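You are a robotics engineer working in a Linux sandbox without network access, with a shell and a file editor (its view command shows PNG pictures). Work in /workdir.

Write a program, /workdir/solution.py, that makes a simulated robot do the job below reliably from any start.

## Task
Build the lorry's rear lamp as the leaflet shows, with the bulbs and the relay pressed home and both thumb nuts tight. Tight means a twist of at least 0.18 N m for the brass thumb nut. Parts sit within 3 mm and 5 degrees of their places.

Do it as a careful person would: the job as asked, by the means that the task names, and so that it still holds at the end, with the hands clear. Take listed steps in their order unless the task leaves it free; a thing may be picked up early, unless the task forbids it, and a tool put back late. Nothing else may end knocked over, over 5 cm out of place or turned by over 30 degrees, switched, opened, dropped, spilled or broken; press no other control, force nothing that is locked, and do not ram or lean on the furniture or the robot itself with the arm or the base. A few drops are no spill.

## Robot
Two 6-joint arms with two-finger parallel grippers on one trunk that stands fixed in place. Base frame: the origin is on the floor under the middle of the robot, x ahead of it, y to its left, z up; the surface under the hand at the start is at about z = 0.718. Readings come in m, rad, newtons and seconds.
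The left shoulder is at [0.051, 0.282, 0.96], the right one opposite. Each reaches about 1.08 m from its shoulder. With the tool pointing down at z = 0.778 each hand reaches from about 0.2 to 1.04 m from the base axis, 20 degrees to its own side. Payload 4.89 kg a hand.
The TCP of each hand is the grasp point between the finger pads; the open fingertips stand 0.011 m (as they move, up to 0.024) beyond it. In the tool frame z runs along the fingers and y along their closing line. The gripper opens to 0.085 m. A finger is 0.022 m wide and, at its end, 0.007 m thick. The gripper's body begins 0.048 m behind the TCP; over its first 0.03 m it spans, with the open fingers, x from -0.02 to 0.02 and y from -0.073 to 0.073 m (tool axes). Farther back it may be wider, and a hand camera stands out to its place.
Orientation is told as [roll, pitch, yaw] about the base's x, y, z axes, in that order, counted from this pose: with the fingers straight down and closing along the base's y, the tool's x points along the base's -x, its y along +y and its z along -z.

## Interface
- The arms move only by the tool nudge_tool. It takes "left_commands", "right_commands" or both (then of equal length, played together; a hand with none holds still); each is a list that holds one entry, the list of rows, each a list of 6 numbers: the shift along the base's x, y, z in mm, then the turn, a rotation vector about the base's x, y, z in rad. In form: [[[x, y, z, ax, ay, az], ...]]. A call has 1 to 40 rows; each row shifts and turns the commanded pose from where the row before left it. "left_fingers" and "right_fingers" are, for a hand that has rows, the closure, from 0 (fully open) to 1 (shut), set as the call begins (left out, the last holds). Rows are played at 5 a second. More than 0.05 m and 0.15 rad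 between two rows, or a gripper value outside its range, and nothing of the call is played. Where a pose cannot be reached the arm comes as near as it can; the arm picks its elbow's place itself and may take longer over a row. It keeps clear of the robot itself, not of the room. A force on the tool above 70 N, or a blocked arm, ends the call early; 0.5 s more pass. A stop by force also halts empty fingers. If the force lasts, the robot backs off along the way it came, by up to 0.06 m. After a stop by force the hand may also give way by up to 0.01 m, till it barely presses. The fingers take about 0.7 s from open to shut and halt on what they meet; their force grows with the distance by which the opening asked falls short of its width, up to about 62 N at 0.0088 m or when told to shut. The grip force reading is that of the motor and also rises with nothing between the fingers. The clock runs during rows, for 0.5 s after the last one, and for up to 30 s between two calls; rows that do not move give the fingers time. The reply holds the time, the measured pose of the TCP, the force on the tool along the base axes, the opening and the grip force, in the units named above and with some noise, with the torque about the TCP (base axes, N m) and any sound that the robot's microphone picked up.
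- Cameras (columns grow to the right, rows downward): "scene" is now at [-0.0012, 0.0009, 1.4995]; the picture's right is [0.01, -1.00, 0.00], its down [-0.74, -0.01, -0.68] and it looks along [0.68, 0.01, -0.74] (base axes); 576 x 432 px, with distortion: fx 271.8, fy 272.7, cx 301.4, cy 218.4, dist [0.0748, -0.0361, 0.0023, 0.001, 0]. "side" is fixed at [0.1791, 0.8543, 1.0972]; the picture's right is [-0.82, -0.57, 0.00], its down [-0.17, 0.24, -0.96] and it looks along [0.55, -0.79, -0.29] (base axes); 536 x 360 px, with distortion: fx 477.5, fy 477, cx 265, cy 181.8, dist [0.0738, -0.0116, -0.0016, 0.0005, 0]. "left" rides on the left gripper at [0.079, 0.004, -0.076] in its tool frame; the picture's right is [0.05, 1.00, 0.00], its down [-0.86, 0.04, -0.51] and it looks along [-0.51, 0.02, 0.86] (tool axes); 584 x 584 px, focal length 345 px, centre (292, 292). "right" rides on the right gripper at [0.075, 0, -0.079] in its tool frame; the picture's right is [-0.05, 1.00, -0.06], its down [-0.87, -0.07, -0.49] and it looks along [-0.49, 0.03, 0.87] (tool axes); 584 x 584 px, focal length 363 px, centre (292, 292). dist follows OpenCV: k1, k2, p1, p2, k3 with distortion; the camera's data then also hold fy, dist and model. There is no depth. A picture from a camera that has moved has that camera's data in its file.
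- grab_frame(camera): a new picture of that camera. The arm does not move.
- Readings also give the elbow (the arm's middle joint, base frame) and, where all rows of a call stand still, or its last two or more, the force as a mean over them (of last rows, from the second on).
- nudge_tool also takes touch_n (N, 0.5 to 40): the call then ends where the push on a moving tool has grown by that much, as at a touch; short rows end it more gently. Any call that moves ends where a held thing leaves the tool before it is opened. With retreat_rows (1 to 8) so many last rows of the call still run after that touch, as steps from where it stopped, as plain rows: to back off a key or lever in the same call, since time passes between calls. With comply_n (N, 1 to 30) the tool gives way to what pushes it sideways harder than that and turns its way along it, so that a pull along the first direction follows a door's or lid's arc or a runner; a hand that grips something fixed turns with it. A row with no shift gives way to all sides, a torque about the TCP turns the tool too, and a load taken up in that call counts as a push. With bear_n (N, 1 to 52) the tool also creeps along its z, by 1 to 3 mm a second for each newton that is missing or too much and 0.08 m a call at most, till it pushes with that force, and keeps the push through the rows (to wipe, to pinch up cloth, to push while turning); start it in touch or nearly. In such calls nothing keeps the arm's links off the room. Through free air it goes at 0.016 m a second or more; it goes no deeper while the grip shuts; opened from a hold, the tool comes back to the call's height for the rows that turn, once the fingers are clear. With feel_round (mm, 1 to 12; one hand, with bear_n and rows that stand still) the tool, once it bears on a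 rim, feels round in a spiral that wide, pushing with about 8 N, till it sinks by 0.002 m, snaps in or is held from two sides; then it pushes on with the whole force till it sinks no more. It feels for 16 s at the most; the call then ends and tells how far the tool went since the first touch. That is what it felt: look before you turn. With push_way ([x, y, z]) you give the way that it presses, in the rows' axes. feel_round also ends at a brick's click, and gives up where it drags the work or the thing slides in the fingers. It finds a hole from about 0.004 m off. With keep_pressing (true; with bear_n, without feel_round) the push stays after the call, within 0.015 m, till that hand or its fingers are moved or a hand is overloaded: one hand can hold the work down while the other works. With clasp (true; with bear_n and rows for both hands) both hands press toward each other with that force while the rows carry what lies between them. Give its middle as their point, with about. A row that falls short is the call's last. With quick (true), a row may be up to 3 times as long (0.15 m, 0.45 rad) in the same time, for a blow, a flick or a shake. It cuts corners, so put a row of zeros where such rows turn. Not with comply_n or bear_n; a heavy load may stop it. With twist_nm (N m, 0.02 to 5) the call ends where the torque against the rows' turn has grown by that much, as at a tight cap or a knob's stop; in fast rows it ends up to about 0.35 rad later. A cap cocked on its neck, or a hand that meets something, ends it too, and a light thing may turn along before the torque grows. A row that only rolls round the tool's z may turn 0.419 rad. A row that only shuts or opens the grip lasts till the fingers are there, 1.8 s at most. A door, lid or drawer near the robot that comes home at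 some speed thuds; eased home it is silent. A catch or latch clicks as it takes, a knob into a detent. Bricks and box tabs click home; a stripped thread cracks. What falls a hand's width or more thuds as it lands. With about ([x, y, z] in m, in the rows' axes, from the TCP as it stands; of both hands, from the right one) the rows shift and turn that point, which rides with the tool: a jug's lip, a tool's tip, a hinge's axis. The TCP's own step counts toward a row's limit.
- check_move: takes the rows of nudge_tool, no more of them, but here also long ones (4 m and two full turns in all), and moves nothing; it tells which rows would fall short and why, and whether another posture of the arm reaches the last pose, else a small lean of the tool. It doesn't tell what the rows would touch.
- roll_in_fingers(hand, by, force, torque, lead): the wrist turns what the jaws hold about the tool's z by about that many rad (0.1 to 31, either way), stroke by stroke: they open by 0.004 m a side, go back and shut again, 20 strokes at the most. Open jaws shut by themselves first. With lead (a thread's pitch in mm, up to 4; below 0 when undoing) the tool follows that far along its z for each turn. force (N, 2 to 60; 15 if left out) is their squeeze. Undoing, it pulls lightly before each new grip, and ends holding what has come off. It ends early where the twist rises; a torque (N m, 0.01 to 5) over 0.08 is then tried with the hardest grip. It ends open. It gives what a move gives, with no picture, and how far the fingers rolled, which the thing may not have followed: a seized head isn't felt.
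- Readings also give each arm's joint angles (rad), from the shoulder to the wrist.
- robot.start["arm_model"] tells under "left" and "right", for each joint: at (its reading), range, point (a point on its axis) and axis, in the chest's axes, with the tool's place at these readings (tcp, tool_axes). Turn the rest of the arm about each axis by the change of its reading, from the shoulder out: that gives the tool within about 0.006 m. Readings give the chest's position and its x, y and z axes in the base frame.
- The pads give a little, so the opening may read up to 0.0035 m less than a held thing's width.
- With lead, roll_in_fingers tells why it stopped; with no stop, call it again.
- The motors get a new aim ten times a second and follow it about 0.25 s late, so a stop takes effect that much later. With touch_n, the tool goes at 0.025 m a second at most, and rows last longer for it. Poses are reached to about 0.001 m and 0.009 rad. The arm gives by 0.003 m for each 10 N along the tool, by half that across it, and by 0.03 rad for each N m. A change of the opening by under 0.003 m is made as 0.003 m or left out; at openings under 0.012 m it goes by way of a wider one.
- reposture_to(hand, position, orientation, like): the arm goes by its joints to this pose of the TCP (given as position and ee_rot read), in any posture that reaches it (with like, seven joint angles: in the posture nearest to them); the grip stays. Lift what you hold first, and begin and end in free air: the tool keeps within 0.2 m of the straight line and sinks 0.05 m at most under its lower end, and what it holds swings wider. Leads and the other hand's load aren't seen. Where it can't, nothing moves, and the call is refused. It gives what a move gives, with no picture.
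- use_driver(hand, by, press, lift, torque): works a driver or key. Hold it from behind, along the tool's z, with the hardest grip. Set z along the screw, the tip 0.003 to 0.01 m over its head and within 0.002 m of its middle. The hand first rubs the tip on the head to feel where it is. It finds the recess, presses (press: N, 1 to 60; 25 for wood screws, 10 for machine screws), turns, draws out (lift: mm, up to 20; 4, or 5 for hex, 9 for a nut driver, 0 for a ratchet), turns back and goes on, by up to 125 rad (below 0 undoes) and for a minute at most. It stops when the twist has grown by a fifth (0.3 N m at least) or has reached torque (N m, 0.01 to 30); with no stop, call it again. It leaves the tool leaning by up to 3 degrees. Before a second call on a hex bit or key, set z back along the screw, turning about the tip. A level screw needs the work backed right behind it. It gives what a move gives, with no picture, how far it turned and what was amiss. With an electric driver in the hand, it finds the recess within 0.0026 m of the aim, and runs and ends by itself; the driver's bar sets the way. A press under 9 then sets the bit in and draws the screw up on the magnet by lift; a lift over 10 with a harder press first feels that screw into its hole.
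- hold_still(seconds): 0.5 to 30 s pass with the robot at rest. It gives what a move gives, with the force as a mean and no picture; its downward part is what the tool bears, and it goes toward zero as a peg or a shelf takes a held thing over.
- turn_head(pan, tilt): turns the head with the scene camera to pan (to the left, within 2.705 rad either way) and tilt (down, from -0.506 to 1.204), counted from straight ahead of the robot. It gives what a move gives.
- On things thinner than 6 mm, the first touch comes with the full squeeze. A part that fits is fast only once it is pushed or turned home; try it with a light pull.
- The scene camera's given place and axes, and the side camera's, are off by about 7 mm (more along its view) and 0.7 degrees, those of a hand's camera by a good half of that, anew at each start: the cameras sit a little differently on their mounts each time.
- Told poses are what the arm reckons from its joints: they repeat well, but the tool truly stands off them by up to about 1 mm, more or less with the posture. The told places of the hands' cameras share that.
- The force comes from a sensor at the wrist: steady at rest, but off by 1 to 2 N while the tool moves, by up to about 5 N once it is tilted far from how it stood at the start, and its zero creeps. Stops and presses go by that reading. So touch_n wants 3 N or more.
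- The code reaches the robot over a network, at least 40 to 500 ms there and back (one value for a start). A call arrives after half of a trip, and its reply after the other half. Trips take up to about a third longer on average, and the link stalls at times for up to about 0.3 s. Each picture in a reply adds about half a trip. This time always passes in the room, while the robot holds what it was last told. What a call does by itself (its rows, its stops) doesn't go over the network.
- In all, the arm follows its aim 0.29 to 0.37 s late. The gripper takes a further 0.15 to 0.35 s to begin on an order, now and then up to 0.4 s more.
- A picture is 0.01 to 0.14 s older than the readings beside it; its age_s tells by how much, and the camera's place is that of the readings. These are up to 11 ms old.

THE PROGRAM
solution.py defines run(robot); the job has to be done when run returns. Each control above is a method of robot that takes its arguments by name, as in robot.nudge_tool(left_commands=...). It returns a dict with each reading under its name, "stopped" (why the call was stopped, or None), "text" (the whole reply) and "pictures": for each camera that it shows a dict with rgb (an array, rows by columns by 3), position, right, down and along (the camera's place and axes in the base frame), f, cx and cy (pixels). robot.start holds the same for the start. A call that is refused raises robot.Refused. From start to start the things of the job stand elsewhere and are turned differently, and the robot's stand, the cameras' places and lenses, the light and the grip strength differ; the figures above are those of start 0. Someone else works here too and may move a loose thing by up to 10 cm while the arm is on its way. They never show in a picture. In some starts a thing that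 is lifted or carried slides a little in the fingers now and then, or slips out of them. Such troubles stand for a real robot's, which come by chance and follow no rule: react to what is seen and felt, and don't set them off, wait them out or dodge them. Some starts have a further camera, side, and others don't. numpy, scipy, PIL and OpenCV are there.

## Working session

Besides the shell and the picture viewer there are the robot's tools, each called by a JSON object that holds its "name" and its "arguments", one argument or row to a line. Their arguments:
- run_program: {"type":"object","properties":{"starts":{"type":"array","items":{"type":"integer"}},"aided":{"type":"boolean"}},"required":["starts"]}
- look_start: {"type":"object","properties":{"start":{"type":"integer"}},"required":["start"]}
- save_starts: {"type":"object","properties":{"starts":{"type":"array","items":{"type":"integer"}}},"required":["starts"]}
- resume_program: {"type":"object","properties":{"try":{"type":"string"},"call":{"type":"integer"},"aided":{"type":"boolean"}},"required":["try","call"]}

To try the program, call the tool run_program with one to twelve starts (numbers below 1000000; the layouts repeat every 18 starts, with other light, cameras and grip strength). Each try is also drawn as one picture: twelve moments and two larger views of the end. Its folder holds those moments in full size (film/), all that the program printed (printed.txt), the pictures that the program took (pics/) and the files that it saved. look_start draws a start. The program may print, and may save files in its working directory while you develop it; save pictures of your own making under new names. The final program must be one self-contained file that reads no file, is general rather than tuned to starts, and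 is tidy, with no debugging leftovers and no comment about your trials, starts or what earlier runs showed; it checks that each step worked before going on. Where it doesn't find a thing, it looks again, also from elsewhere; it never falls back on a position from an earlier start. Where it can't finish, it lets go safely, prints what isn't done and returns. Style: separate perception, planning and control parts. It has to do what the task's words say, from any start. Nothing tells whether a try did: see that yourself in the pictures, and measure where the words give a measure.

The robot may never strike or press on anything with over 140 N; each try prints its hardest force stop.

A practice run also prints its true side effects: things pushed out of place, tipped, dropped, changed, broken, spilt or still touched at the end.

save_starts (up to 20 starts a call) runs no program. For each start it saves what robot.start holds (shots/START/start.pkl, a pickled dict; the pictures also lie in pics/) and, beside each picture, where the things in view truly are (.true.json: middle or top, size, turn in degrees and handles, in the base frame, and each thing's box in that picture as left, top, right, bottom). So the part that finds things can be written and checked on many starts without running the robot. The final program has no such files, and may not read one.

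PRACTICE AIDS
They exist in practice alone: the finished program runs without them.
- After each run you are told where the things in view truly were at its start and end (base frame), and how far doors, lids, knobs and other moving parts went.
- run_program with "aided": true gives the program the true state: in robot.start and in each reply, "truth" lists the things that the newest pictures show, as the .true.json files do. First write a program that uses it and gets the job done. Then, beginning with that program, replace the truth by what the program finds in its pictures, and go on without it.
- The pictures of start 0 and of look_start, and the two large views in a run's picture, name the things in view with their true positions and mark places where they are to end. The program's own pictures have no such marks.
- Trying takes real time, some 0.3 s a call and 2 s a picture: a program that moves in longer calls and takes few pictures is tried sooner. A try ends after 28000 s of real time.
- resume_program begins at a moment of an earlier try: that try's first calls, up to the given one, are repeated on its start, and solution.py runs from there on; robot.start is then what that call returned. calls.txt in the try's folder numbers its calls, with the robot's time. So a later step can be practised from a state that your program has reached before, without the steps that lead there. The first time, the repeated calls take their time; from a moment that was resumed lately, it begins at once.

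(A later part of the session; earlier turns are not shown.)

```bash
cd /workdir; cat src/d_site.py src/e_parts.py
```

```text
# ======================================================================================
# Perception: the housing, and the hand cameras' true mounts
# ======================================================================================

def floor_grid(frame, xs, ys, step):
    """Points of a level grid in a frame, as an image with the frame's y along its rows."""
    x, y = np.meshgrid(np.arange(*xs, step), np.arange(*ys, step))
    return frame.to_world(np.stack([x, y, np.zeros_like(x)], -1))


def spot_housing(view, height):
    """The dark housing on its wooden board in a wide picture: a rough pose and how well it matches."""
    step, best = 0.004, (None, -1.0)
    local = floor_grid(Pose(), (-0.42, 0.42), (-0.14, 0.2), step) / (0.97 * MM)

    def within(box):
        return ((local[..., :2] > [box[0][0], box[1][0]]) & (local[..., :2] < [box[0][1], box[1][1]])).all(-1)

    pattern = np.dstack([within(BOARD) & ~within(PLATE), ~within(PLATE)]).astype(np.float32)
    for yaw in np.arange(-120, -59, 1.5) * DEG:
        frame = Pose((0.7, 0, height), turn(EZ * yaw))
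        grid = floor_grid(frame, (-0.8, 0.8), (-0.45, 0.5), step)
        red, green, blue = np.moveaxis(np.log(view.colours(grid) + 25), 2, 0)
        warm = np.clip(2 * (red - blue - np.median(red - blue)), 0, 1)
        light = np.clip(1 + 2 * (green - np.median(green)), 0, 1)
        scores = cv2.matchTemplate(np.dstack([warm, light]), pattern, cv2.TM_CCOEFF_NORMED)
        _, score, _, (column, row) = cv2.minMaxLoc(scores)
        if score > best[1]:
            best = Pose(grid[row, column] + frame.R @ [0.42, 0.14, 0], frame.R), score
    return best


def housing_in(view, kit, guess, reach):
    """The housing as one picture alone shows it."""
    ray = unit(guess.p - view.eye.p)
    guesses = [guess.turned(turn(EZ * yaw * DEG)).shifted(ray * depth * MM)
               for yaw in (-3, -1.5, 0, 1.5, 3) for depth in range(-30, 31, 6)]
    shifts = lattice((guess.x, reach, 2.5 * MM), (guess.y, reach, 2.5 * MM))
    pose, _ = search(kit.housing, guesses, [view], shifts, freedoms(0.02 * np.eye(3), 0.03 * np.eye(3)),
                     spread=2.5, spacing=12)
    return fit(kit.housing, pose, [view], freedoms(0.02 * np.eye(3), 0.03 * np.eye(3)))


def calibrate(views, guess):
    """Finds the one camera mount, housing pose and kit scale that explain all pictures of the housing.

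    Gives the mount's error, the pose, the scale and each picture's match.
    """
    kit = Kit(0.97)
    sigma = np.r_[[0.01] * 3, [0.02] * 3, [0.1] * 3, 0.2, 0.1]

    def unpack(state):
        v = state * sigma
        return Pose(v[:3], turn(v[3:6])), guess.turned(turn(EZ * v[9])).shifted(v[6:9]), kit.scale * (1 + v[10])

    def misses(state, lines, drawn):
        mount, pose, scale = unpack(state)
        for view in views:
            view.eye = view.told @ mount
        return np.concatenate([((line.view.project(pose.to_world(points * scale)) - line.uv) * line.normal).sum(1)
                               for line, points in zip(lines, drawn)])

    alone = [(view, *housing_in(view, kit, guess, 0.04)) for view in views]
    alone = [(Outline(kit.housing, pose, view, 10), pose) for view, pose, score in alone if score > 0.4]
    if len(alone) < 4:
        return Pose(), guess, kit.scale, np.zeros(len(views))
    drawn = [pose.to_local(line.points) / kit.scale for line, pose in alone]
    state = np.zeros(len(sigma))
    for loss in ("soft_l1", "cauchy"):
        state = optimize.least_squares(misses, state, args=([line for line, _ in alone], drawn), loss=loss).x
    for window in (3.0, 2.0, 1.3, 1.0, None):
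        mount, pose, scale = unpack(state)
        shape = Kit(scale).housing
        for view in views:
            view.eye = view.told @ mount
            view.mask_hand()
        if window:
            lines = [Outline(shape, pose, view) for view in views]
            drawn = [pose.to_local(line.points) / scale for line in lines]
            jacobian = np.column_stack([misses(state + 1e-4 * way, lines, drawn) / 1e-4 for way in np.eye(len(state))])
            state = state + solve_on_edges(lines, jacobian, state, window)
    return mount, pose, scale, np.array([match(shape, pose, [view]) for view in views])


class Place:
    """Where a part comes to rest. The other figures are heights above that pose.

    The part enters its seat at `rim`, is safely in below `inside`, is let go at `release` and is fast at `home`.
    The bezel meets a second rim at `ledge`.
    """

    def __init__(self, pose, rim=0.01, inside=0.05, release=0.0, home=0.0, ledge=None):
        self.pose, self.rim, self.inside, self.release, self.home, self.ledge = pose, rim, inside, release, home, ledge

    def at(self, height):
        return self.pose.shifted(EZ * height)


class Site:
    """The table as far as it is known: the board, the housing on it, the things round them and the kit's parts."""

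    def __init__(self, frame, kit):
        self.frame, self.housing, self.kit = frame, frame, kit
        self.parts = [Part(kit.bezel), *(Part(kit.lens, colour) for colour in LENS_COLOURS), Part(kit.relay, "blue"),
                      *map(Part, [kit.reflector] * 3 + [kit.nut] * 2 + [kit.bulb] * 3)]
        behind_board = self.at(0, BOARD[1][1], TABLE[2][1]) @ Pose(R=turn(EX * LEAFLET_SLOPE))
        self.leaflet, self.cloth = Solid.box(((-280, 280), (0, 330), (-200, 0)), MM).placed(behind_board), []
        self.bench = [Solid.box(box, kit.mm).placed(frame) for box in [TABLE, BOARD, RACK, POCKET_BLOCK] + RIBS]
        self.body = ([Solid.box(box, kit.mm) for box in (PLATE, RELAY_BLOCK)]
                     + [Solid.cylinder(10.4, (0, SOCKET_TOP), kit.mm, at) for at in SOCKETS]
                     + [Solid.cylinder(3, (0, STUD_TOP), kit.mm, at) for at in STUDS])

        def seats(spots, rest, **heights):
            return [Place(self.at(*spot, rest), **{name: (z - rest) * kit.mm for name, z in heights.items()})
                    for spot in spots]

        self.seats = {kit.reflector: seats(SOCKETS, 0, rim=SOCKET_TOP, inside=11),
                      kit.bulb: seats(SOCKETS, 2.5, rim=SOCKET_TOP, inside=7.5, release=10, home=0.5),
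                      kit.lens: seats(SOCKETS, 0, rim=26, inside=16),
                      kit.bezel: seats(SOCKETS[1:2], 4, rim=56, ledge=STUD_TOP, inside=9),
                      kit.nut: seats(STUDS, 20.7, rim=STUD_TOP, inside=24.5, home=14),
                      kit.relay: seats([RELAY_SOCKET], 15.5, rim=RELAY_SEAT + BLADES, inside=17.6, home=8.5)}
        self.holders = {kit.bulb: [self.at(*hole, -12) for hole in RACK_HOLES], kit.relay: [self.at(*POCKET)]}
        self.cradle = self.at(0, np.mean(RIBS[0][1]), RIBS[0][2][1])

    others = property(lambda self: [self.leaflet] + self.cloth)

    def move_housing(self, pose):
        """Notes the housing's new pose, and moves its seats and what is in them along."""
        motion, self.housing = pose @ self.housing.inverse(), pose
        for thing in itertools.chain(*self.seats.values(), (part for part in self.parts if part.seated)):
            thing.pose = motion @ thing.pose

    def sockets(self, kind):
        """The poses at which something holds a part of this kind upright."""
        seated = [seat.at(height) for seat in self.seats[kind] for height in {0, seat.home}]
        return self.holders.get(kind, []) + seated

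    def at(self, x, y, z=0):
        """The pose at these millimetres of the kit's drawing."""
        return Pose(self.frame.to_world(np.r_[x, y, z] * self.kit.mm), self.frame.R)

    def floor(self, points):
        """The points of the table, the board or the housing's plate that lie under these."""
        height = self.at(0, 0, TABLE[2][1]).p[2]
        for frame, (xs, ys, zs) in ((self.frame, BOARD), (self.housing, PLATE)):
            q = frame.to_local(points)[..., :2] / self.kit.mm
            over = ((q > (xs[0], ys[0])) & (q < (xs[1], ys[1]))).all(-1)
            height = np.where(over, frame.p[2] + zs[1] * self.kit.mm, height)
        return flat(points) + height[..., None] * EZ

    def ground(self):
        return Obstacles(self.bench[:2] + [self.body[0].placed(self.housing)])

    def obstacles(self, without=None):
        return Obstacles(self.bench + self.others + [solid.placed(self.housing) for solid in self.body]
                         + [solid for part in self.parts if part is not without for solid in part.solids()])

    def skyline(self):
        """Obstacles that hold wherever the loose parts are."""
        return Obstacles(self.others + [Solid.box((*TABLE[:2], (-100, 56)), self.kit.mm).placed(self.frame)])


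def housing_near(site, views, reach):
    """The housing's pose if the pictures show it within about this reach of where it last was, or else None."""
    for view, part in itertools.product(views, site.parts):
        for solid in part.solids() if part.seated else ():
            view.hide(solid.corners())
    pose, free = site.housing, freedoms([0.005 * EX, 0.005 * EY], [0.03 * EZ])
    for span, step, spread in ((reach, 0.003, 2.5), (0.006, 0.001, 1.0)):
        guesses = [pose.turned(turn(yaw)) for yaw in lattice((EZ, 4 * span, 8 * step))]
        shifts = lattice((EX, span, step), (EY, span, step))
        pose, score = search(site.kit.housing, guesses, views, shifts, free, spread, 5 * spread)
    return pose if score > 0.45 else None


def find_leaflet(site, views):
    """The leaflet on its stand behind the board, as a solid."""
    sheet = Shape(MM, [], [(oblong(0, 150, 210, 150, 0), EZ)], (0, 100, 0))
    foot = site.at(0, BOARD[1][1] + 30)
    guesses = [foot @ Pose(R=turn(EZ * yaw * DEG) @ turn(EX * LEAFLET_SLOPE)) for yaw in range(-8, 9)]
    free = freedoms([0.01 * EX, 0.01 * EY], [0.02 * EZ])
    pose, _ = search(sheet, guesses, views, lattice((foot.x, 0.08, 0.004), (foot.y, 0.04, 0.003)), free, 2.0, 15)
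    return Solid.box(((-215, 215), (-10, 310), (-200, 5)), MM).placed(pose)


def find_cloth(site, view):
    """The teal cloth that lies beside the board, as slices: low ones to its hem and high ones within."""
    step = 0.012
    grid = floor_grid(site.at(0, 0, TABLE[2][1]), (-0.8, 0.8), (-0.35, 0.35), step)
    red, green, blue = np.moveaxis(np.log(view.colours(grid + 0.015 * EZ) + 10), 2, 0)
    teal = (green - red - np.median(green - red) > 0.25) & (np.abs(green - blue - np.median(green - blue)) < 0.25)
    inward = ndimage.distance_transform_edt(ndimage.binary_opening(ndimage.binary_closing(teal), iterations=2))
    solids = []
    for inset, height in ((0, 0.025), (2, 0.065)):
        for row, columns in ndimage.find_objects(ndimage.label(inward > inset, [[0] * 3, [1] * 3, [0] * 3])[0]):
            cells = grid[row, columns][0]
            solids.append(Solid(Pose(cells.mean(0), site.frame.R), (len(cells) * step / 2, step / 2, height)))
    return solids


# ======================================================================================
# Perception: the loose parts
# ======================================================================================

CONVINCING = {"reflector": 0.19, "bulb": 0.16, "lens": 0.25, "bezel": 0.25, "thumb nut": 0.22, "relay": 0.2}


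class Part:
    """One part of the kit: its kind, its colour if that matters, and its pose (None while that isn't known)."""

    def __init__(self, kind, colour=None):
        self.kind, self.colour = kind, colour
        self.pose, self.seated = None, False

    middle = property(lambda self: self.kind.middle(self.pose))

    def solids(self):
        return [solid.placed(self.pose, 0 if self.seated else MM) for solid in self.kind.body] if self.pose else []

    def is_in(self, seat):
        skews = [norm(rotvec_of(self.pose.R.T @ (seat.pose @ spin).R)) for spin in self.kind.spins]
        skew = angle_between(self.pose.z, EZ) if self.kind.is_round else min(skews)
        off = self.middle - self.kind.middle(seat.pose)
        return norm(flat(off)) < 3 * MM and seat.home - 2.5 * MM < off[2] < 3 * MM and skew < 5 * DEG


def best_views(views, point, radius, count, obstacles=None):
    """Those views that show this point and what lies round it, the nearest and steepest first."""
    def shows(view):
        if view.depth(point) < 0.05 or not view.sees(point):
            return False
        sight = point + np.arange(0.012, 0.16, 0.008)[:, None] * unit(view.eye.p - point)
        return obstacles is None or obstacles.distances(sight).min() > 0

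    def merit(view):
        way = view.eye.p - point
        return view.sees(point + ring(radius, 0, count=12)).mean() ** 2 * unit(way)[2] / norm(way)

    return list(itertools.islice(filter(shows, sorted(views, key=merit, reverse=True)), count))


def mask_lenses(site, part, view):
    """Leaves the fitted lenses out of a view, as far as they stand taller than this part."""
    top = part.pose.to_world(part.kind.points)[:, 2].max()
    for lens in site.parts:
        if lens.seated and lens.kind is site.kit.lens and top < lens.pose.p[2] + lens.kind.height:
            view.hide(np.maximum(lens.solids()[-1].corners(), (-np.inf, -np.inf, top)))
    return view


def colour_at(point, reach, views):
    """The name of the colour that the pictures show round this point."""
    points = point + lattice(*[(axis, reach, 0.45 * reach) for axis in (EX, EY, EZ)])
    pixels = np.vstack([view.colours(points)[view.sees(points)] for view in views] + [np.zeros((1, 3))])
    hue, saturation, _ = cv2.cvtColor(np.float32([[np.median(pixels, axis=0)]]), cv2.COLOR_RGB2HSV)[0, 0]
    if 190 < hue < 270 and saturation > 0.25:
        return "blue"
    if saturation < 0.48:
        return "white"
    return "amber" if 14 < hue < 70 else "other" if 70 <= hue < 330 else "red"


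def has_colour(kit, part, pose, views):
    """Whether a part at this pose shows its own colour. A nut is brass on its top or its flank; a bulb's cap is not."""
    if part.kind not in (kit.nut, kit.bulb):
        return part.colour in (None, colour_at(part.kind.middle(pose), 0.007, views))
    middle = kit.nut.middle(pose)
    on_top = any(colour_at(middle, 0.005, [view]) == "amber" for view in views)
    flanks = [(middle + 13 * kit.mm * unit(flat(view.eye.p - middle)), view) for view in views]
    on_flank = any(colour_at(flank, 0.002, [view]) == "amber" for flank, view in flanks)
    return on_top or on_flank if part.kind is kit.nut else not on_top


def along_stripes(kit, pose, views, turns):
    """Turns a bulb about its globe until its axis runs along the streaks of light on its cap."""
    across, up = np.meshgrid(np.arange(-6.5, 6.6, 0.25), np.arange(4, 16.1, 0.25))
    turns, start, state = np.array(turns).T, pose, np.zeros(len(turns))
    for _ in range(3):
        normal, right = np.eye(len(state)), -state
        for view in views:
            front = unit(np.cross(pose.z, np.cross(view.eye.p - pose.p, pose.z)))
            side = np.cross(front, pose.z)
            points = pose.p + kit.mm * np.dstack([across, np.sqrt(7.6 ** 2 - across ** 2), up]) @ [side, front, pose.z]
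            if view.sees(points).all() and abs(unit(view.eye.p - pose.p) @ pose.z) < 0.8:
                rise, slope = (g[3:-3, 3:-3] for g in np.gradient(blur(view.colours(points).mean(2), 1.5)))
                skew = -(rise * slope).sum() / ((slope * slope).sum() + 1)
                weight = min(60 * (slope * slope).sum() / (((rise + skew * slope) ** 2).sum() + 1), 4000)
                effect = front @ turns
                normal, right = normal + weight * np.outer(effect, effect), right + weight * skew * effect
        state = state + np.linalg.solve(normal, right)
        pose = start.turned(turn(turns @ state), kit.bulb.middle(start))
    return pose


def tumbling(kind, pose):
    """The axes about which a part's turning shows."""
    return [pose.x, pose.y] if kind.is_round else [pose.x, pose.y, pose.z]


def loose(kind, pose):
    return freedoms(0.004 * np.eye(3), [0.15 * axis for axis in tumbling(kind, pose)])


def plausibility(site, kind, pose):
    """From 1 down to 0 as a part at this pose would be sunk into the bench, or be where another thing is."""
    rivals = [part for part in site.parts if (part.seated if part.kind is kind else not part.seated)]
    taken = Obstacles([site.leaflet] + [solid for part in rivals for solid in part.solids()])
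    overlap = (taken.distances(pose.to_world(kind.filling)) < -MM).mean()
    sunk = -site.ground().distances(pose.to_world(kind.points[kind.points[:, 2] > -MM])).min()
    return np.interp(sunk / MM, (1.5, 3.5, 6), (1, 0.4, 0)) if overlap < 0.12 else 0.0


def fit_part(kit, kind, pose, views, shifts, turns):
    pose, score = fit(kind.shape, pose, views, freedoms(shifts, turns))
    if kind is kit.bulb and len(turns):
        pose, _ = fit(kit.globe, along_stripes(kit, pose, views, turns), views, freedoms(shifts), (2.0, 1.3, 1.0))
    return pose, score


def refine(site, kind, pose, views):
    """Fits a part from a near guess; where it is all but flat on the surface or in a socket, it is taken to be so."""
    kit = site.kit
    pose, score = fit_part(kit, kind, pose, views, 0.005 * np.eye(3), [0.15 * axis for axis in tumbling(kind, pose)])
    middle = kind.middle(pose)
    if kind.is_round:
        tilt = min(kind.tilts, key=lambda t: abs(t * DEG - angle_between(pose.z, EZ))) * DEG
        onto = swing(pose.z, heading(bearing(pose.z)) * np.sin(tilt) + EZ * np.cos(tilt))
    else:
        onto = swing(max(np.vstack([pose.R.T, -pose.R.T]), key=lambda axis: axis[2]), EZ)
    tidy = [Pose(socket.p, swing(pose.z, EZ) @ pose.R) for socket in site.sockets(kind) if pose.z[2] > 0.8]
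    if norm(rotvec_of(onto)) < (10 if kind is kit.bulb else 25) * DEG:
        tidy.append(kind.resting(onto @ pose.R, site.floor(middle)))
    for level in tidy:
        if norm(kind.middle(level) - middle) < 6 * MM:
            turns = [] if kind.is_round and abs(level.z[2]) > 0.99 else [0.15 * EZ]
            level, level_score = fit_part(kit, kind, level, views, [0.004 * EX, 0.004 * EY], turns)
            if level_score > (0.6 if kind is kit.bulb else 0.82) * score:
                return level, level_score
    return pose, score


def blades_seen(kit, pose, view):
    """The evidence for the relay's blades, as far as its case doesn't hide them."""
    line = Outline(kit.blades, pose, view)
    case = cv2.convexHull(view.project(pose.to_world(kit.relay.shape.solids[0])).astype(np.float32))[:, 0]
    hidden = inside_hull(case, line.uv, -3) & (pose.to_local(view.eye.p)[2] > 0)
    return (line.evidence(line.uv, 1.0) - 0.15)[~hidden & (pose.to_local(line.points)[:, 2] < -MM)].sum()


def label_seen(kit, pose, view):
    """The evidence for the short and the long line of print on the relay's top."""
    top = floor_grid(Pose(EZ * RELAY_TOP), (-12, 12.1), (-8, 8.1), 0.5)
    x, y, points = top[..., 0], top[..., 1], pose.to_world(top * kit.mm)
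    if unit(view.eye.p - points[0, 0]) @ pose.z < 0.35 or not view.sees(points).all():
        return 0.0
    lines = np.float32((np.abs(np.abs(y) - 2.5) < 1.6) & (np.abs(x) < np.where(y > 0, 4.5, 10)))
    red = view.colours(points)[..., 0]
    likeness = cv2.matchTemplate(blur(red, 1.5), blur(lines, 1.5)[3:-3, 3:-3], cv2.TM_CCOEFF_NORMED)
    return 100 * (max(likeness.max(), 0.4) - 0.6)


def right_way_round(site, pose, views):
    """Turns the relay's all but cubic case the way that its blades and label show. Gives its pose and match."""
    kit = site.kit

    def merit(at):
        points = at.to_world(kit.relay.points)
        sunk = max(0, (site.floor(points) - points)[:, 2].max() / MM - 3)
        seen = sum(blades_seen(kit, at, view) + label_seen(kit, at, view) for view in views)
        return seen - 5 * sunk - norm(at.R - pose.R)

    ways = [pose.turned(pose.R @ way @ pose.R.T, kit.relay.middle(pose))
            for way in Rotation.create_group("O").as_matrix()]
    return max((refine(site, kit.relay, way, views) for way in ways), key=lambda found: merit(found[0]))


def pin_down(site, kind, guess, views):
    """Fits a part from a rough guess, also where it leans on an edge. Gives its pose and match."""
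    about, starts = kind.middle(guess), [guess]
    leans = [heading(angle) * 14 * DEG for angle in np.arange(8) * np.pi / 4]
    if kind is site.kit.bulb:
        leans = [EZ * yaw * DEG for yaw in range(20, 360, 20)]
        starts.append(guess.turned(turn(cross(EZ, guess.z) * 18 * DEG), about))
    elif kind is site.kit.bezel:
        leans = lattice((EZ, 2.5 * DEG, 1.2 * DEG), (guess.y, 10 * DEG, 3.2 * DEG))
        starts = [guess.shifted(guess.x * x * site.kit.mm) for x, _ in SOCKETS]
    guesses = starts + [start.turned(turn(lean), about) for start in starts for lean in leans]
    ray = unit(views[0].eye.p - about)
    shifts = lattice((EX, 4.6 * MM, 1.5 * MM), (EY, 4.6 * MM, 1.5 * MM), (ray, 0.0121, 0.003))
    pose, _ = search(kind.shape, guesses, views, shifts, functools.partial(loose, kind))
    return refine(site, kind, pose, views)


def any_way_up(site, kind, near, views):
    """The likeliest fits of a part that lies somehow within a few centimetres of this point."""
    turns = [turn(EZ * yaw) @ turn(EY * tilt) for tilt in np.arange(0, 181, 20) * DEG
             for yaw in np.linspace(0, 2 * np.pi, 1 + round(15 * np.sin(tilt)), endpoint=False)]
    shifts = lattice((EX, 0.025, 0.003), (EY, 0.025, 0.003), (unit(views[0].eye.p - near), 0.021, 0.005))
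    guesses = likeliest(kind.shape, [Pose(near - R @ kind.shape.middle, R) for R in turns], views, shifts, 2.0, 7.0)
    guesses = [fit(kind.shape, guess, views, loose(kind, guess), (4.0, 2.5, 1.5))[0] for guess in guesses]
    guesses.sort(key=lambda guess: -explained(kind.shape, guess, views))
    end_for_end = [guesses[0] @ Pose(end, turn(EX * np.pi)) for end in (EZ * kind.height, 2 * kind.shape.middle)]
    return [refine(site, kind, guess, views) for guess in guesses[:6] + end_for_end]


def look_into(site, kind, guess, views):
    """The pose and match of a part that may have tumbled from the guess; an unlike pose needs more evidence."""
    def merit(found):
        at, _ = found
        return plausibility(site, kind, at) * explained(kind.shape, at, views) * (1.25 if at.z @ guess.z > 0.85 else 1)

    if kind is site.kit.bezel:
        others = [pin_down(site, kind, guess.shifted(EZ * rise), views) for rise in (-0.025, 0.025, 0.05)]
    else:
        others = any_way_up(site, kind, kind.middle(guess), views)
    near, other = pin_down(site, kind, guess, views), max(others, key=merit)
    pose, score = other if merit(other) > 1.2 * merit(near) else near
    if kind is site.kit.relay:
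        pose, score = right_way_round(site, pose, views)
    return pose, score if plausibility(site, kind, pose) else 0.0


def examine(site, part, views):
    """A part's pose as close views show it, or None if they don't show it near where it was thought to be."""
    kind = part.kind
    pose, score = look_into(site, kind, part.pose, [mask_lenses(site, part, view) for view in views])
    enough = (18 if kind.can_rest(pose) else 42) * (0.8 if pose.z @ part.pose.z > 0.85 else 1)
    is_seen = score > CONVINCING[kind.name] and explained(kind.shape, pose, views) > enough
    return pose if is_seen and has_colour(site.kit, part, pose, views) else None


def sightings(site, kind, views, tiles, guesses):
    """Rough poses at which the pictures may show a part of this kind, the likeliest first."""
    square = lattice((site.frame.x, 0.049, 0.003), (site.frame.y, 0.049, 0.003))
    side, found = round(len(square) ** 0.5), []
    for tile in tiles:
        shown, shifts = best_views(views, tile, 0.065, 2), site.floor(tile + square) - tile
        poses = [guess.shifted(tile) for guess in guesses]
        scores = np.array([scan(kind.shape, pose, shown, shifts, 1.8, 7.0) for pose in poses])
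        best = scores.max(0)
        peaks = (ndimage.maximum_filter(best.reshape(side, side), 11).ravel() == best) & (best > 0.04)
        found += [(best[i], poses[scores[:, i].argmax()].shifted(shifts[i])) for i in np.flatnonzero(peaks)]
    return [pose for _, pose in sorted(found, key=lambda sighting: -sighting[0])]


def shine(pose, views):
    """The contrast on a bulb's cap, from 0 to 1."""
    points = pose.to_world(lattice((EX, 0.005, 0.001), (EY, 0.005, 0.001), (EZ, 0.006, 0.002)) + 0.01 * EZ)
    dark, light = np.array([np.percentile(view.colours(points).mean(1), (8, 92)) for view in views]).T
    return float(np.median((light - dark) / (light + 10)))


def candidates(site, parts, views, tiles, thorough=False):
    """Searches the tiles for these parts, all of one kind. Gives poses, the likeliest first, with the parts they suit.

    A thorough search also finds what lies another way up or on top of something.
    """
    kit, kind, obstacles, spots, fits = site.kit, parts[0].kind, site.obstacles(), [], []
    holders = site.holders.get(kind, [])
    lifts = (0, 10, 24, 56) if thorough else (np.ptp(RIBS[0][2]) * (kind is kit.bezel),)
    tilts = kind.tilts if thorough else kind.tilts[:1]
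    rests = [rest.shifted(EZ * lift * kit.mm) for rest in kind.rests(tilts) for lift in lifts]
    for guess in holders + sightings(site, kind, views, tiles, rests):
        spot = kind.middle(guess)
        is_taken = obstacles.distances(spot[None])[0] < -2 * MM or any(norm(spot - other) < 0.012 for other in spots)
        if is_taken or (site.floor(spot)[2] > site.housing.p[2] - MM and not thorough):
            continue
        shown = best_views(views, spot, kind.radius, 3, obstacles)
        if not shown or not (kind is kit.bulb or any(has_colour(kit, part, guess, shown) for part in parts)):
            continue
        pose, score = (look_into if thorough else pin_down)(site, kind, guess, shown)
        if score > 0.8 * CONVINCING[kind.name]:
            if kind is kit.bulb:
                score = (0.5 + shine(pose, shown)) * explained(kind.shape, pose, shown) / len(shown)
            suited = [part for part in parts if has_colour(kit, part, pose, shown)]
            fits.append((score * (3 + kind.can_rest(pose)) * (1 + plausibility(site, kind, pose)), pose, suited))
        spots.append(spot)
        if len(spots) > len(holders) + 16:
            break
    return [(pose, suited) for _, pose, suited in sorted(fits, key=lambda found: -found[0]) if suited]


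def find_parts(site, parts, views, tiles, thorough):
    """Notes where these parts, all of one kind, are likely to be."""
    for pose, suited in candidates(site, parts, views, tiles, thorough):
        part = next((part for part in suited if not part.pose), None)
        if part and site.obstacles().distances(part.kind.middle(pose)[None])[0] > -2 * MM:
            part.pose = pose


def seen_at(kit, kind, pose, view):
    """Whether one picture shows a part within about two millimetres of this pose."""
    shape = kit.globe if kind is kit.bulb else kind.shape
    ray = unit(kind.middle(pose) - view.eye.p)
    across = unit(cross(ray, view.eye.y))
    found, score = fit(shape, pose, [view], freedoms([0.002 * across, 0.002 * cross(ray, across)]))
    return score > 0.6 * CONVINCING[kind.name] and norm(found.p - pose.p) < 2.2 * MM
```

```bash
cd /workdir; cat src/g_reach.py src/h_plans.py src/k_control.py
```

```text
# ======================================================================================
# Planning: what an arm reaches, and what is in its way
# ======================================================================================

class Arm:
    """The links of one arm, measured off the robot's own model of it."""

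    def __init__(self, model, chest):
        point, axis = chest.to_world(model["point"]), np.array(model["axis"]) @ chest.R.T
        self.shoulder = point[0]
        self.length = sum(norm(cross(point[j] - point[i], axis[1])) for i, j in ((1, 3), (3, 4)))
        self.offset = (point[5] - point[0]) @ axis[1]
        self.wrist = norm(cross(point[6] - point[5], axis[6]))
        self.hand = norm(cross(chest.to_world(model["tcp"]) - point[5], axis[5]))
        self.roll_limit = model["range"][6][1]
        self.outward = EY * np.sign(self.shoulder[1])
        self.berth = Pose((0.45, 0, 1.0) + 0.5 * self.outward, TOOL_DOWN)

    def wrist_axes(self, p, z):
        """The normal of the arm's plane, and the way from the first wrist joint to the tool's axis."""
        out = flat(p - self.hand * z - self.shoulder)
        normal = heading(bearing(out) + np.arccos(np.clip(self.offset / norm(out), -1, 1)))
        return normal, unit(cross(z, normal))

    def roll(self, tool):
        back = -self.wrist_axes(tool.p, tool.z)[1]
        return float(np.arctan2(cross(back, tool.x) @ tool.z, back @ tool.x))

    def pose(self, p, z, roll):
        x = turn(z * roll) @ -self.wrist_axes(p, z)[1]
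        return Pose(p, np.column_stack([x, cross(z, x), z]))

    def spare(self, tool):
        """How much play the arm has at this pose; below zero where it is out of reach or too near the robot."""
        normal, ahead = self.wrist_axes(tool.p, tool.z)
        span = tool.p - self.hand * tool.z - self.wrist * ahead - self.offset * normal - self.shoulder
        if abs(self.roll(tool)) > self.roll_limit - 0.2 or abs(normal @ tool.z) > 0.8:
            return -1.0
        other_hand = norm(flat(tool.p - self.berth.p * (1, -1, 1)))
        nearest = 0.15 + max(-0.7 * span[2], min(-span @ self.outward - 0.3, 0.14), 0)
        return min(self.length - 0.012 - norm(span), span[0] - nearest, other_hand - 0.24, tool.p @ self.outward + 0.38)

    def balls(self, tool):
        """The wrist and the forearm's end as rows of x, y, z, radius."""
        normal, ahead = self.wrist_axes(tool.p, tool.z)
        joint = tool.p - self.hand * tool.z - self.wrist * ahead
        centres = [joint + ahead * k for k in (-0.02, 0.04)]
        centres += [joint - self.offset * normal * k for k in (0.4, 0.8, 1.1)]
        return np.column_stack([centres, np.full(len(centres), 0.048)])

    def between(self, a, b, stride, swivel=0.12):
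        """Poses from a to b, no farther apart than stride and swivel, along which the wrist never winds up."""
        rolls, tilt = (self.roll(a), self.roll(b)), rotvec_of(swing(a.z, b.z))
        sweep = angle_between(self.wrist_axes(a.p, a.z)[0], self.wrist_axes(b.p, b.z)[0])
        count = int(max(norm(b.p - a.p) / stride, (abs(rolls[1] - rolls[0]) + 1.5 * norm(tilt) + sweep) / swivel)) + 1
        return [self.pose(a.p + t * (b.p - a.p), turn(t * tilt) @ a.z, rolls[0] + t * (rolls[1] - rolls[0]))
                for t in np.arange(1, count + 1) / count]


@functools.lru_cache(None)
def hand_balls(opening_mm):
    """The hand as rows of x, y, z, radius in tool axes: points on the fingers, balls in its body and camera."""
    sections = finger_sections(opening_mm * MM)
    at = np.r_[0, 1, 1.25, 1.5, 1.75, 2, 3, 4, 4.25, 4.5, 4.75, 5]
    slices = np.column_stack([np.interp(at, np.arange(len(sections)), column) for column in sections.T])
    rows = [(half * i, side * y, z, 0) for z, half, inner, outer in slices
            for i in (-1, -0.5, 0, 0.5, 1) for y in (inner, outer) for side in (1, -1)]
    rows += [(0, y, -0.068, 0.02) for y in (-0.02, 0, 0.02)]
    rows += [(0, 0, z, 0.044) for z in np.arange(-0.125, -0.28, -0.035)]
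    rows += [(x, y, -0.1, 0.023) for x in (0.082, 0.05, -0.04) for y in (-0.008, 0.008)]
    return np.array(rows)


def room_for(arm, tool, opening, obstacles, load=None, beside=False):
    """The least gap between the obstacles and the wrist, the hand and its load (points in tool axes).

    With `beside`, what lies wholly below the hand doesn't count.
    """
    balls = hand_balls(round(opening / MM))
    if load is not None:
        balls = np.vstack([balls, np.pad(load, ((0, 0), (0, 1)))])
    balls = np.vstack([np.column_stack([tool.to_world(balls[:, :3]), balls[:, 3]]), arm.balls(tool)])
    gaps = obstacles.distances(balls[:, :3], balls[:, 2].min() if beside else -np.inf) - balls[:, 3]
    return float(gaps.min())


def route(arm, start, goal, obstacles, opening, load=None):
    """Corners of a way up from the start, across and down to the goal: the lowest one that is clear."""
    def gap(tool):
        return room_for(arm, tool, opening, obstacles, load) if arm.spare(tool) > -0.01 else -1.0

    def raised(tool, height):
        up = tool.shifted(EZ * max(height - tool.p[2], 0))
        return up.shifted(unit(flat(arm.shoulder - up.p)) * np.clip(-1.3 * arm.spare(up), 0, 0.06))

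    at_ends, across, best = min(0.02, gap(start), gap(goal)) - 0.003, 0.012 if load is None else 0.03, (-np.inf, None)
    for drawn_in, rise in itertools.product((0, 0.12), (0, 0.025, 0.05, 0.08, 0.12, 0.18)):
        height = max(start.p[2], goal.p[2]) + rise
        corners = [raised(start, height), raised(goal, height), goal]
        if drawn_in:
            corners[1:1] = [corner.shifted(-drawn_in * EX) for corner in corners[:2]]
        up, *over, down = (min(map(gap, arm.between(a, b, 0.02, 0.2))) for a, b in zip([start] + corners, corners))
        margin = min(up - at_ends, min(over) - across, down - at_ends)
        if margin >= 0:
            return corners
        if margin > best[0]:
            best = margin, corners
    return best[1]


# ======================================================================================
# Planning: views, grips and where to put things
# ======================================================================================

def plan_view(arm, camera, site, target, distance, yaw, tilt, row):
    """A tool pose from which the hand's camera sees the target, as near to this distance, yaw and tilt as can be."""
    skyline, screens = site.skyline(), Obstacles(site.others)
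    sideways = cross(unit(flat(target - arm.shoulder)), EZ)
    choices = itertools.product((0, 8, 16, 24, 32, 40, 50), (0, 20, -20, 40, -40, 65, -65, 90, -90, 130, -130),
                                (0, 15, 30, 50, 80))
    for lean, spin, farther in sorted(choices, key=lambda choice: 2 * choice[0] + abs(choice[1]) + 0.5 * choice[2]):
        R = turn(sideways * lean * DEG) @ turn(EZ * (yaw + spin * DEG)) @ turn(tilt) @ TOOL_DOWN
        tool = Pose(target - R @ (unit(camera.R @ [0, row, 1]) * (distance + farther * MM) + camera.p), R)
        sight = np.linspace(target, tool.to_world(camera.p), 20)[5:]
        if (arm.spare(tool) > 0 and room_for(arm, tool, OPEN, skyline) > 0.012
                and screens.distances(sight).min() > 0.005):
            return tool
    return None


Stance = namedtuple("Stance", "cost tool opening")
Transfer = namedtuple("Transfer", "cost arm grip pick put place")


def way_up(tool):
    """The direction nearest to straight up that runs along the finger pads."""
    return unit(EZ - tool.y * tool.y[2])


def strain(arm, tool):
    """How awkward a pose is for an arm."""
    tilt = np.arccos(np.clip(-tool.z[2], -1, 1))
    spare = arm.spare(tool) if tilt < 62 * DEG and abs(tool.y[2]) < 0.5 else -1
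    if spare < 0:
        return np.inf
    return ((tilt / (40 * DEG)) ** 2 + 0.4 * (arm.roll(tool) / np.pi) ** 2 + max(0, 1 - spare / 0.03)
            + max(0, -2 * arm.outward @ tool.p))


def crowding(gap, ample):
    """The cost of a narrow gap. The fingers may brush a thing only where nothing else will do."""
    return (ample / max(gap, 1.2 * MM)) ** 2 + 8 * max(1.2 - gap / MM, 0) if gap > -1.5 * MM else np.inf


def best_stance(arm, tools, width, obstacles, shunned=()):
    """Of these tool poses round a thing of this width, the easiest and least crowded, with the opening to use."""
    best = Stance(np.inf, None, None)
    for cost, tool in sorted(((strain(arm, tool), tool) for tool in tools), key=lambda option: option[0]):
        if cost + 0.15 >= best.cost:
            break
        cost += sum(3 for other in shunned if norm(other.p - tool.p) < 0.015 and norm(other.R - tool.R) < 0.5)
        cost += crowding(room_for(arm, tool, width, obstacles), 2 * MM)
        if cost >= best.cost:
            continue
        for margin, price in ((16 * MM, 0.0), (10 * MM, 0.3), (6 * MM, 1.2)) if width else ((0, 0),):
            opening = min(width + margin, OPEN)
            beside = min(room_for(arm, tool.shifted(way_up(tool) * rise), opening, obstacles, beside=True)
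                         for rise in (0, 0.025))
            total = cost + price + crowding(beside, 5 * MM)
            if total < best.cost:
                best = Stance(total, tool, opening)
            if beside > 9 * MM:
                break
    return best


def stances(holds, kind, place, obstacles, shunned=()):
    """For each pair of arm and grip that can take or leave a part at this place, the best way to."""
    pose = place.at(place.release)
    if kind.is_round:
        pose = Pose(pose.p, turn(EZ * bearing(pose.z)) @ turn(EY * angle_between(pose.z, EZ)))
    spun = [pose @ spin for spin in kind.spins]
    found = {(arm, grip): best_stance(arm, [at @ grip.pose for at in spun], grip.width, obstacles, shunned)
             for arm, grip in holds}
    return {hold: stance for hold, stance in found.items() if stance.tool}


def transfers(picks, puts, place):
    return [Transfer(grip.cost + pick.cost + puts[arm, grip].cost, arm, grip, pick, puts[arm, grip], place)
            for (arm, grip), pick in picks.items() if (arm, grip) in puts]


def elbow_room(site, part):
    """How far a part's middle is from the nearest thing beside it."""
    if not part.pose:
        return -1.0
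    return site.obstacles(part).distances(part.middle[None], above=site.floor(part.middle)[2] + MM)[0]


def free_spots(site, part, near):
    """Roomy points of the table in front of the board, the nearest first."""
    spots = site.floor(np.array([site.at(x, y).p for x in range(-330, 331, 55) for y in (-160, -210)]))
    room = site.obstacles(part).distances(spots + 3 * MM * EZ, above=spots[0, 2] + MM)
    costs = np.linalg.norm(spots - near, axis=1) + 10 * np.maximum(0.085 - room, 0)
    return spots[np.argsort(costs)]


def stopovers(site, part):
    """Places in the open where a part can be put down for a new grip, the upright ones first."""
    kind, pose, spot = part.kind, part.pose, free_spots(site, part, part.middle)[0]
    if kind is site.kit.bezel:
        return [Place(site.cradle)]
    spin = turn(EZ * np.round(np.arctan2(pose.y[2], -pose.x[2]) / (90 * DEG)) * 90 * DEG)
    tilts = {min(kind.tilts, key=lambda tilt: abs(tilt - near)) for near in (0, 90, angle_between(pose.z, EZ) / DEG)}
    return [Place(kind.resting(rest.R @ spin, spot)) for rest in kind.rests(sorted(tilts), range(0, 360, 45))]


def plan_transfer(arms, site, part, seat, shunned=()):
    """The next leg of a part's way to its seat: straight there, or to where it can be gripped better."""
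    kind, obstacles, detour = part.kind, site.obstacles(part), 3.0
    holds = list(itertools.product(arms, kind.grips))
    picks = stances(holds, kind, Place(part.pose), obstacles, shunned)
    options = [(leg.cost, leg) for leg in transfers(picks, stances(picks, kind, seat, obstacles), seat)]
    if min((cost for cost, _ in options), default=np.inf) > 2.5 * detour:
        to_go = {hold: stance.cost for hold, stance in stances(holds, kind, seat, obstacles).items()}
        for place in stopovers(site, part):
            there = stances(holds, kind, place, obstacles)
            onward = detour + min((there[arm, grip].cost + grip.cost + to_go[arm, grip]
                                   for arm, grip in there.keys() & to_go.keys()), default=40.0)
            to_go.update({hold: min(stance.cost + onward, to_go.get(hold, np.inf)) for hold, stance in there.items()})
            options += [(leg.cost + onward, leg) for leg in transfers(picks, there, place)]
    return min(options, key=lambda option: option[0], default=(0, None))[1]


def plan_aside(arm, grip, site, part):
    """Where an arm can put down the part that it holds: at a stopover, or else just as it is held."""
    obstacles, here = site.obstacles(part), {(arm, grip): Stance(0, None, None)}
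    legs = [leg for place in stopovers(site, part)
            for leg in transfers(here, stances(here, part.kind, place, obstacles), place)]
    if not legs:
        pose = part.kind.resting(part.pose.R, free_spots(site, part, part.middle)[0])
        legs = transfers(here, {(arm, grip): Stance(0, pose @ grip.pose, min(grip.width + 0.01, OPEN))}, Place(pose))
    return min(legs, key=lambda leg: leg.cost - 5 * leg.place.pose.z[2])


def clear_of(tool, kind, pose):
    """The pose on the way up from a grip at which the fingertips are well above the part."""
    top = pose.to_world(kind.points)[:, 2].max()
    tips = tool.to_world(hand_balls(0)[:, :3])[:, 2].min()
    return tool.shifted(way_up(tool) * (top - tips + 0.016))


def spiral():
    """Level shifts that spread evenly outward over a few millimetres."""
    return [0.7 * MM * np.sqrt(count) * heading(count * 137.5 * DEG) for count in range(1, 27)]


def wiggle(tool, depth):
    """A slow path down by this much in small loops and swivels, on which a part finds its way over a rim."""
    seconds = np.arange(1, 120) / 5
    fade = np.clip(np.minimum(seconds, seconds[-1] - seconds), 0, 1)
    x, y, yaw = fade * np.sin(2 * np.pi * seconds / np.array([[1.7], [2.3], [3.1]]))
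    shifts = np.column_stack([1.5 * MM * x, 1.5 * MM * y, -depth * seconds / seconds[-1]])
    return [tool.shifted(shift).turned(turn(EZ * swivel * 0.7 * DEG)) for shift, swivel in zip(shifts, yaw)]


# ======================================================================================
# Control: the arms and hands
# ======================================================================================

REST = np.zeros(6)
SQUEEZE = 5 * MM
TABLE_HEIGHT = 0.72


class Mishap(Exception):
    """A move didn't go as planned; it is worth looking and trying again."""


class Trouble(Exception):
    """The job can't go on."""


class Hand:
    """Moves one arm, works its fingers and takes its pictures.

    `part` is what it holds, by `grip`, at the pose `held` in tool axes and with the fingers `width` apart.
    """

    def __init__(self, robot, side, readings):
        self.robot, self.side, self.readings = robot, side, readings
        chest = Pose(readings["chest position"], np.array(readings["chest axes"]).T)
        self.arm = Arm(readings["arm_model"][side], chest)
        self.mount_error, self.bias, self.heard = Pose(), np.zeros(3), ""
        self.part = self.grip = self.held = self.width = None
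        self.aim = self.tool
        self.camera = self.tool.inverse() @ View(readings["pictures"][side]).told

    def reading(self, name):
        return np.array(self.readings[f"{self.side}_{name}"])

    @property
    def tool(self):
        axes = Rotation.from_euler("xyz", self.reading("ee_rot")).as_matrix() @ TOOL_DOWN
        return Pose(self.reading("position") + self.bias, axes)

    opening = property(lambda self: float(self.reading("opening")))
    force = property(lambda self: self.reading("wrist_force"))
    holds = property(lambda self: self.opening > self.width - 3 * MM and self.reading("gripper_force") > 6)
    load = property(lambda self: self.held.to_world(self.part.kind.points) if self.part else None)

    def call(self, control, **arguments):
        """Runs one of the robot's controls. Gives why it stopped early, or None."""
        reply = getattr(self.robot, control)(**arguments)
        self.readings.update(reply)
        self.heard = str(reply.get("heard") or "")
        return reply["stopped"]

    def play(self, rows, opening=None, **how):
        if opening is not None:
            how[f"{self.side}_fingers"] = float(np.clip(1 - opening / OPEN, 0, 1))
        return self.call("nudge_tool", **{f"{self.side}_commands": [np.array(rows, float).tolist()]}, **how)

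    def move(self, corners, stride=0.04, rest=0, **how):
        """Goes through the corners, pausing at each. Gives why it stopped early, or None."""
        poses = [self.aim]
        for corner in corners:
            if norm(corner.p - poses[-1].p) + norm(corner.R - poses[-1].R) > 1e-6:
                poses += poses[1:][-1:]
                poses += self.arm.between(poses[-1], corner, stride, 0.3 if how.get("quick") else 0.13)
        return self.follow(poses[1:], rest, **how)

    def follow(self, path, rest=0, **how):
        """Goes through the poses of a path, five in a second. Gives why it stopped early, or None."""
        poses = [self.aim] + path
        rows = [np.r_[(b.p - a.p) / MM, rotvec_of(b.R @ a.R.T)] for a, b in zip(poses, poses[1:])] + [REST] * rest
        for first in range(0, len(rows), 40):
            stopped = self.play(rows[first:first + 40], **how)
            if stopped:
                self.aim = self.tool
                return stopped
        self.aim = poses[-1]
        return None

    def shift(self, by, **how):
        return self.move([self.aim.shifted(by)], **how)

    def settle(self):
        """Trims the arm until it stands at its aim."""
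        for gain in (1.0, 0.7, 0.5):
            miss, skew = self.aim.p - self.tool.p, rotvec_of(self.aim.R @ self.tool.R.T)
            if norm(miss) < 0.6 * MM and norm(skew) < 0.008:
                return
            row = gain * np.r_[miss / MM, skew]
            self.play([row / max(1, norm(miss) / 0.04, norm(skew) / 0.12), REST])
        if norm(self.aim.p - self.tool.p) > 4 * MM:
            self.aim = self.tool
            raise Mishap("the arm did not get there")

    def check_hold(self):
        if not self.holds:
            raise Mishap("it slipped out of the fingers")

    def height_over(self, goal):
        """How far above a pose the hand holds its part."""
        self.check_hold()
        return (self.tool.p - goal.p)[2]

    def set_fingers(self, opening):
        self.play([REST] * 2, opening)
        self.play([REST])

    def look(self):
        picture = self.robot.grab_frame(camera=self.side)["pictures"][self.side]
        return View(dict(picture, position=picture["position"] + self.bias), self.mount_error, self.tool, self.opening)


class Arms:
    """Both arms, of which one works while the other waits at its berth."""

    def __init__(self, robot):
        readings = dict(robot.start)
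        self.hands = [Hand(robot, side, readings) for side in ("left", "right")]
        self.skyline = Obstacles([Solid.box(((0, 2), (-2, 2), (0, TABLE_HEIGHT + 0.1)))])
        self.working = None

    def hand_of(self, arm):
        return next(hand for hand in self.hands if hand.arm is arm)

    def nearest(self, point):
        return min(self.hands, key=lambda hand: norm(hand.arm.shoulder - point) - 0.08 * (hand is self.working))

    def park(self, hand):
        hand.move(route(hand.arm, hand.aim, hand.arm.berth, self.skyline, OPEN), 0.05, quick=True)

    def travel(self, hand, goal, obstacles, opening=None):
        """Takes a hand round the obstacles to a pose, gently if it holds something."""
        if self.working not in (None, hand):
            self.park(self.working)
        self.working = hand
        corners = route(hand.arm, hand.aim, goal, obstacles, max(hand.opening, opening or 0), hand.load)
        if hand.part:
            stopped = hand.move(corners, 0.03, rest=1)
        else:
            stopped = hand.move(corners, 0.05, rest=1, opening=opening, quick=True)
        if stopped:
            raise Mishap(stopped)
        if norm(hand.tool.p - goal.p) > 6 * MM:
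            hand.settle()
```

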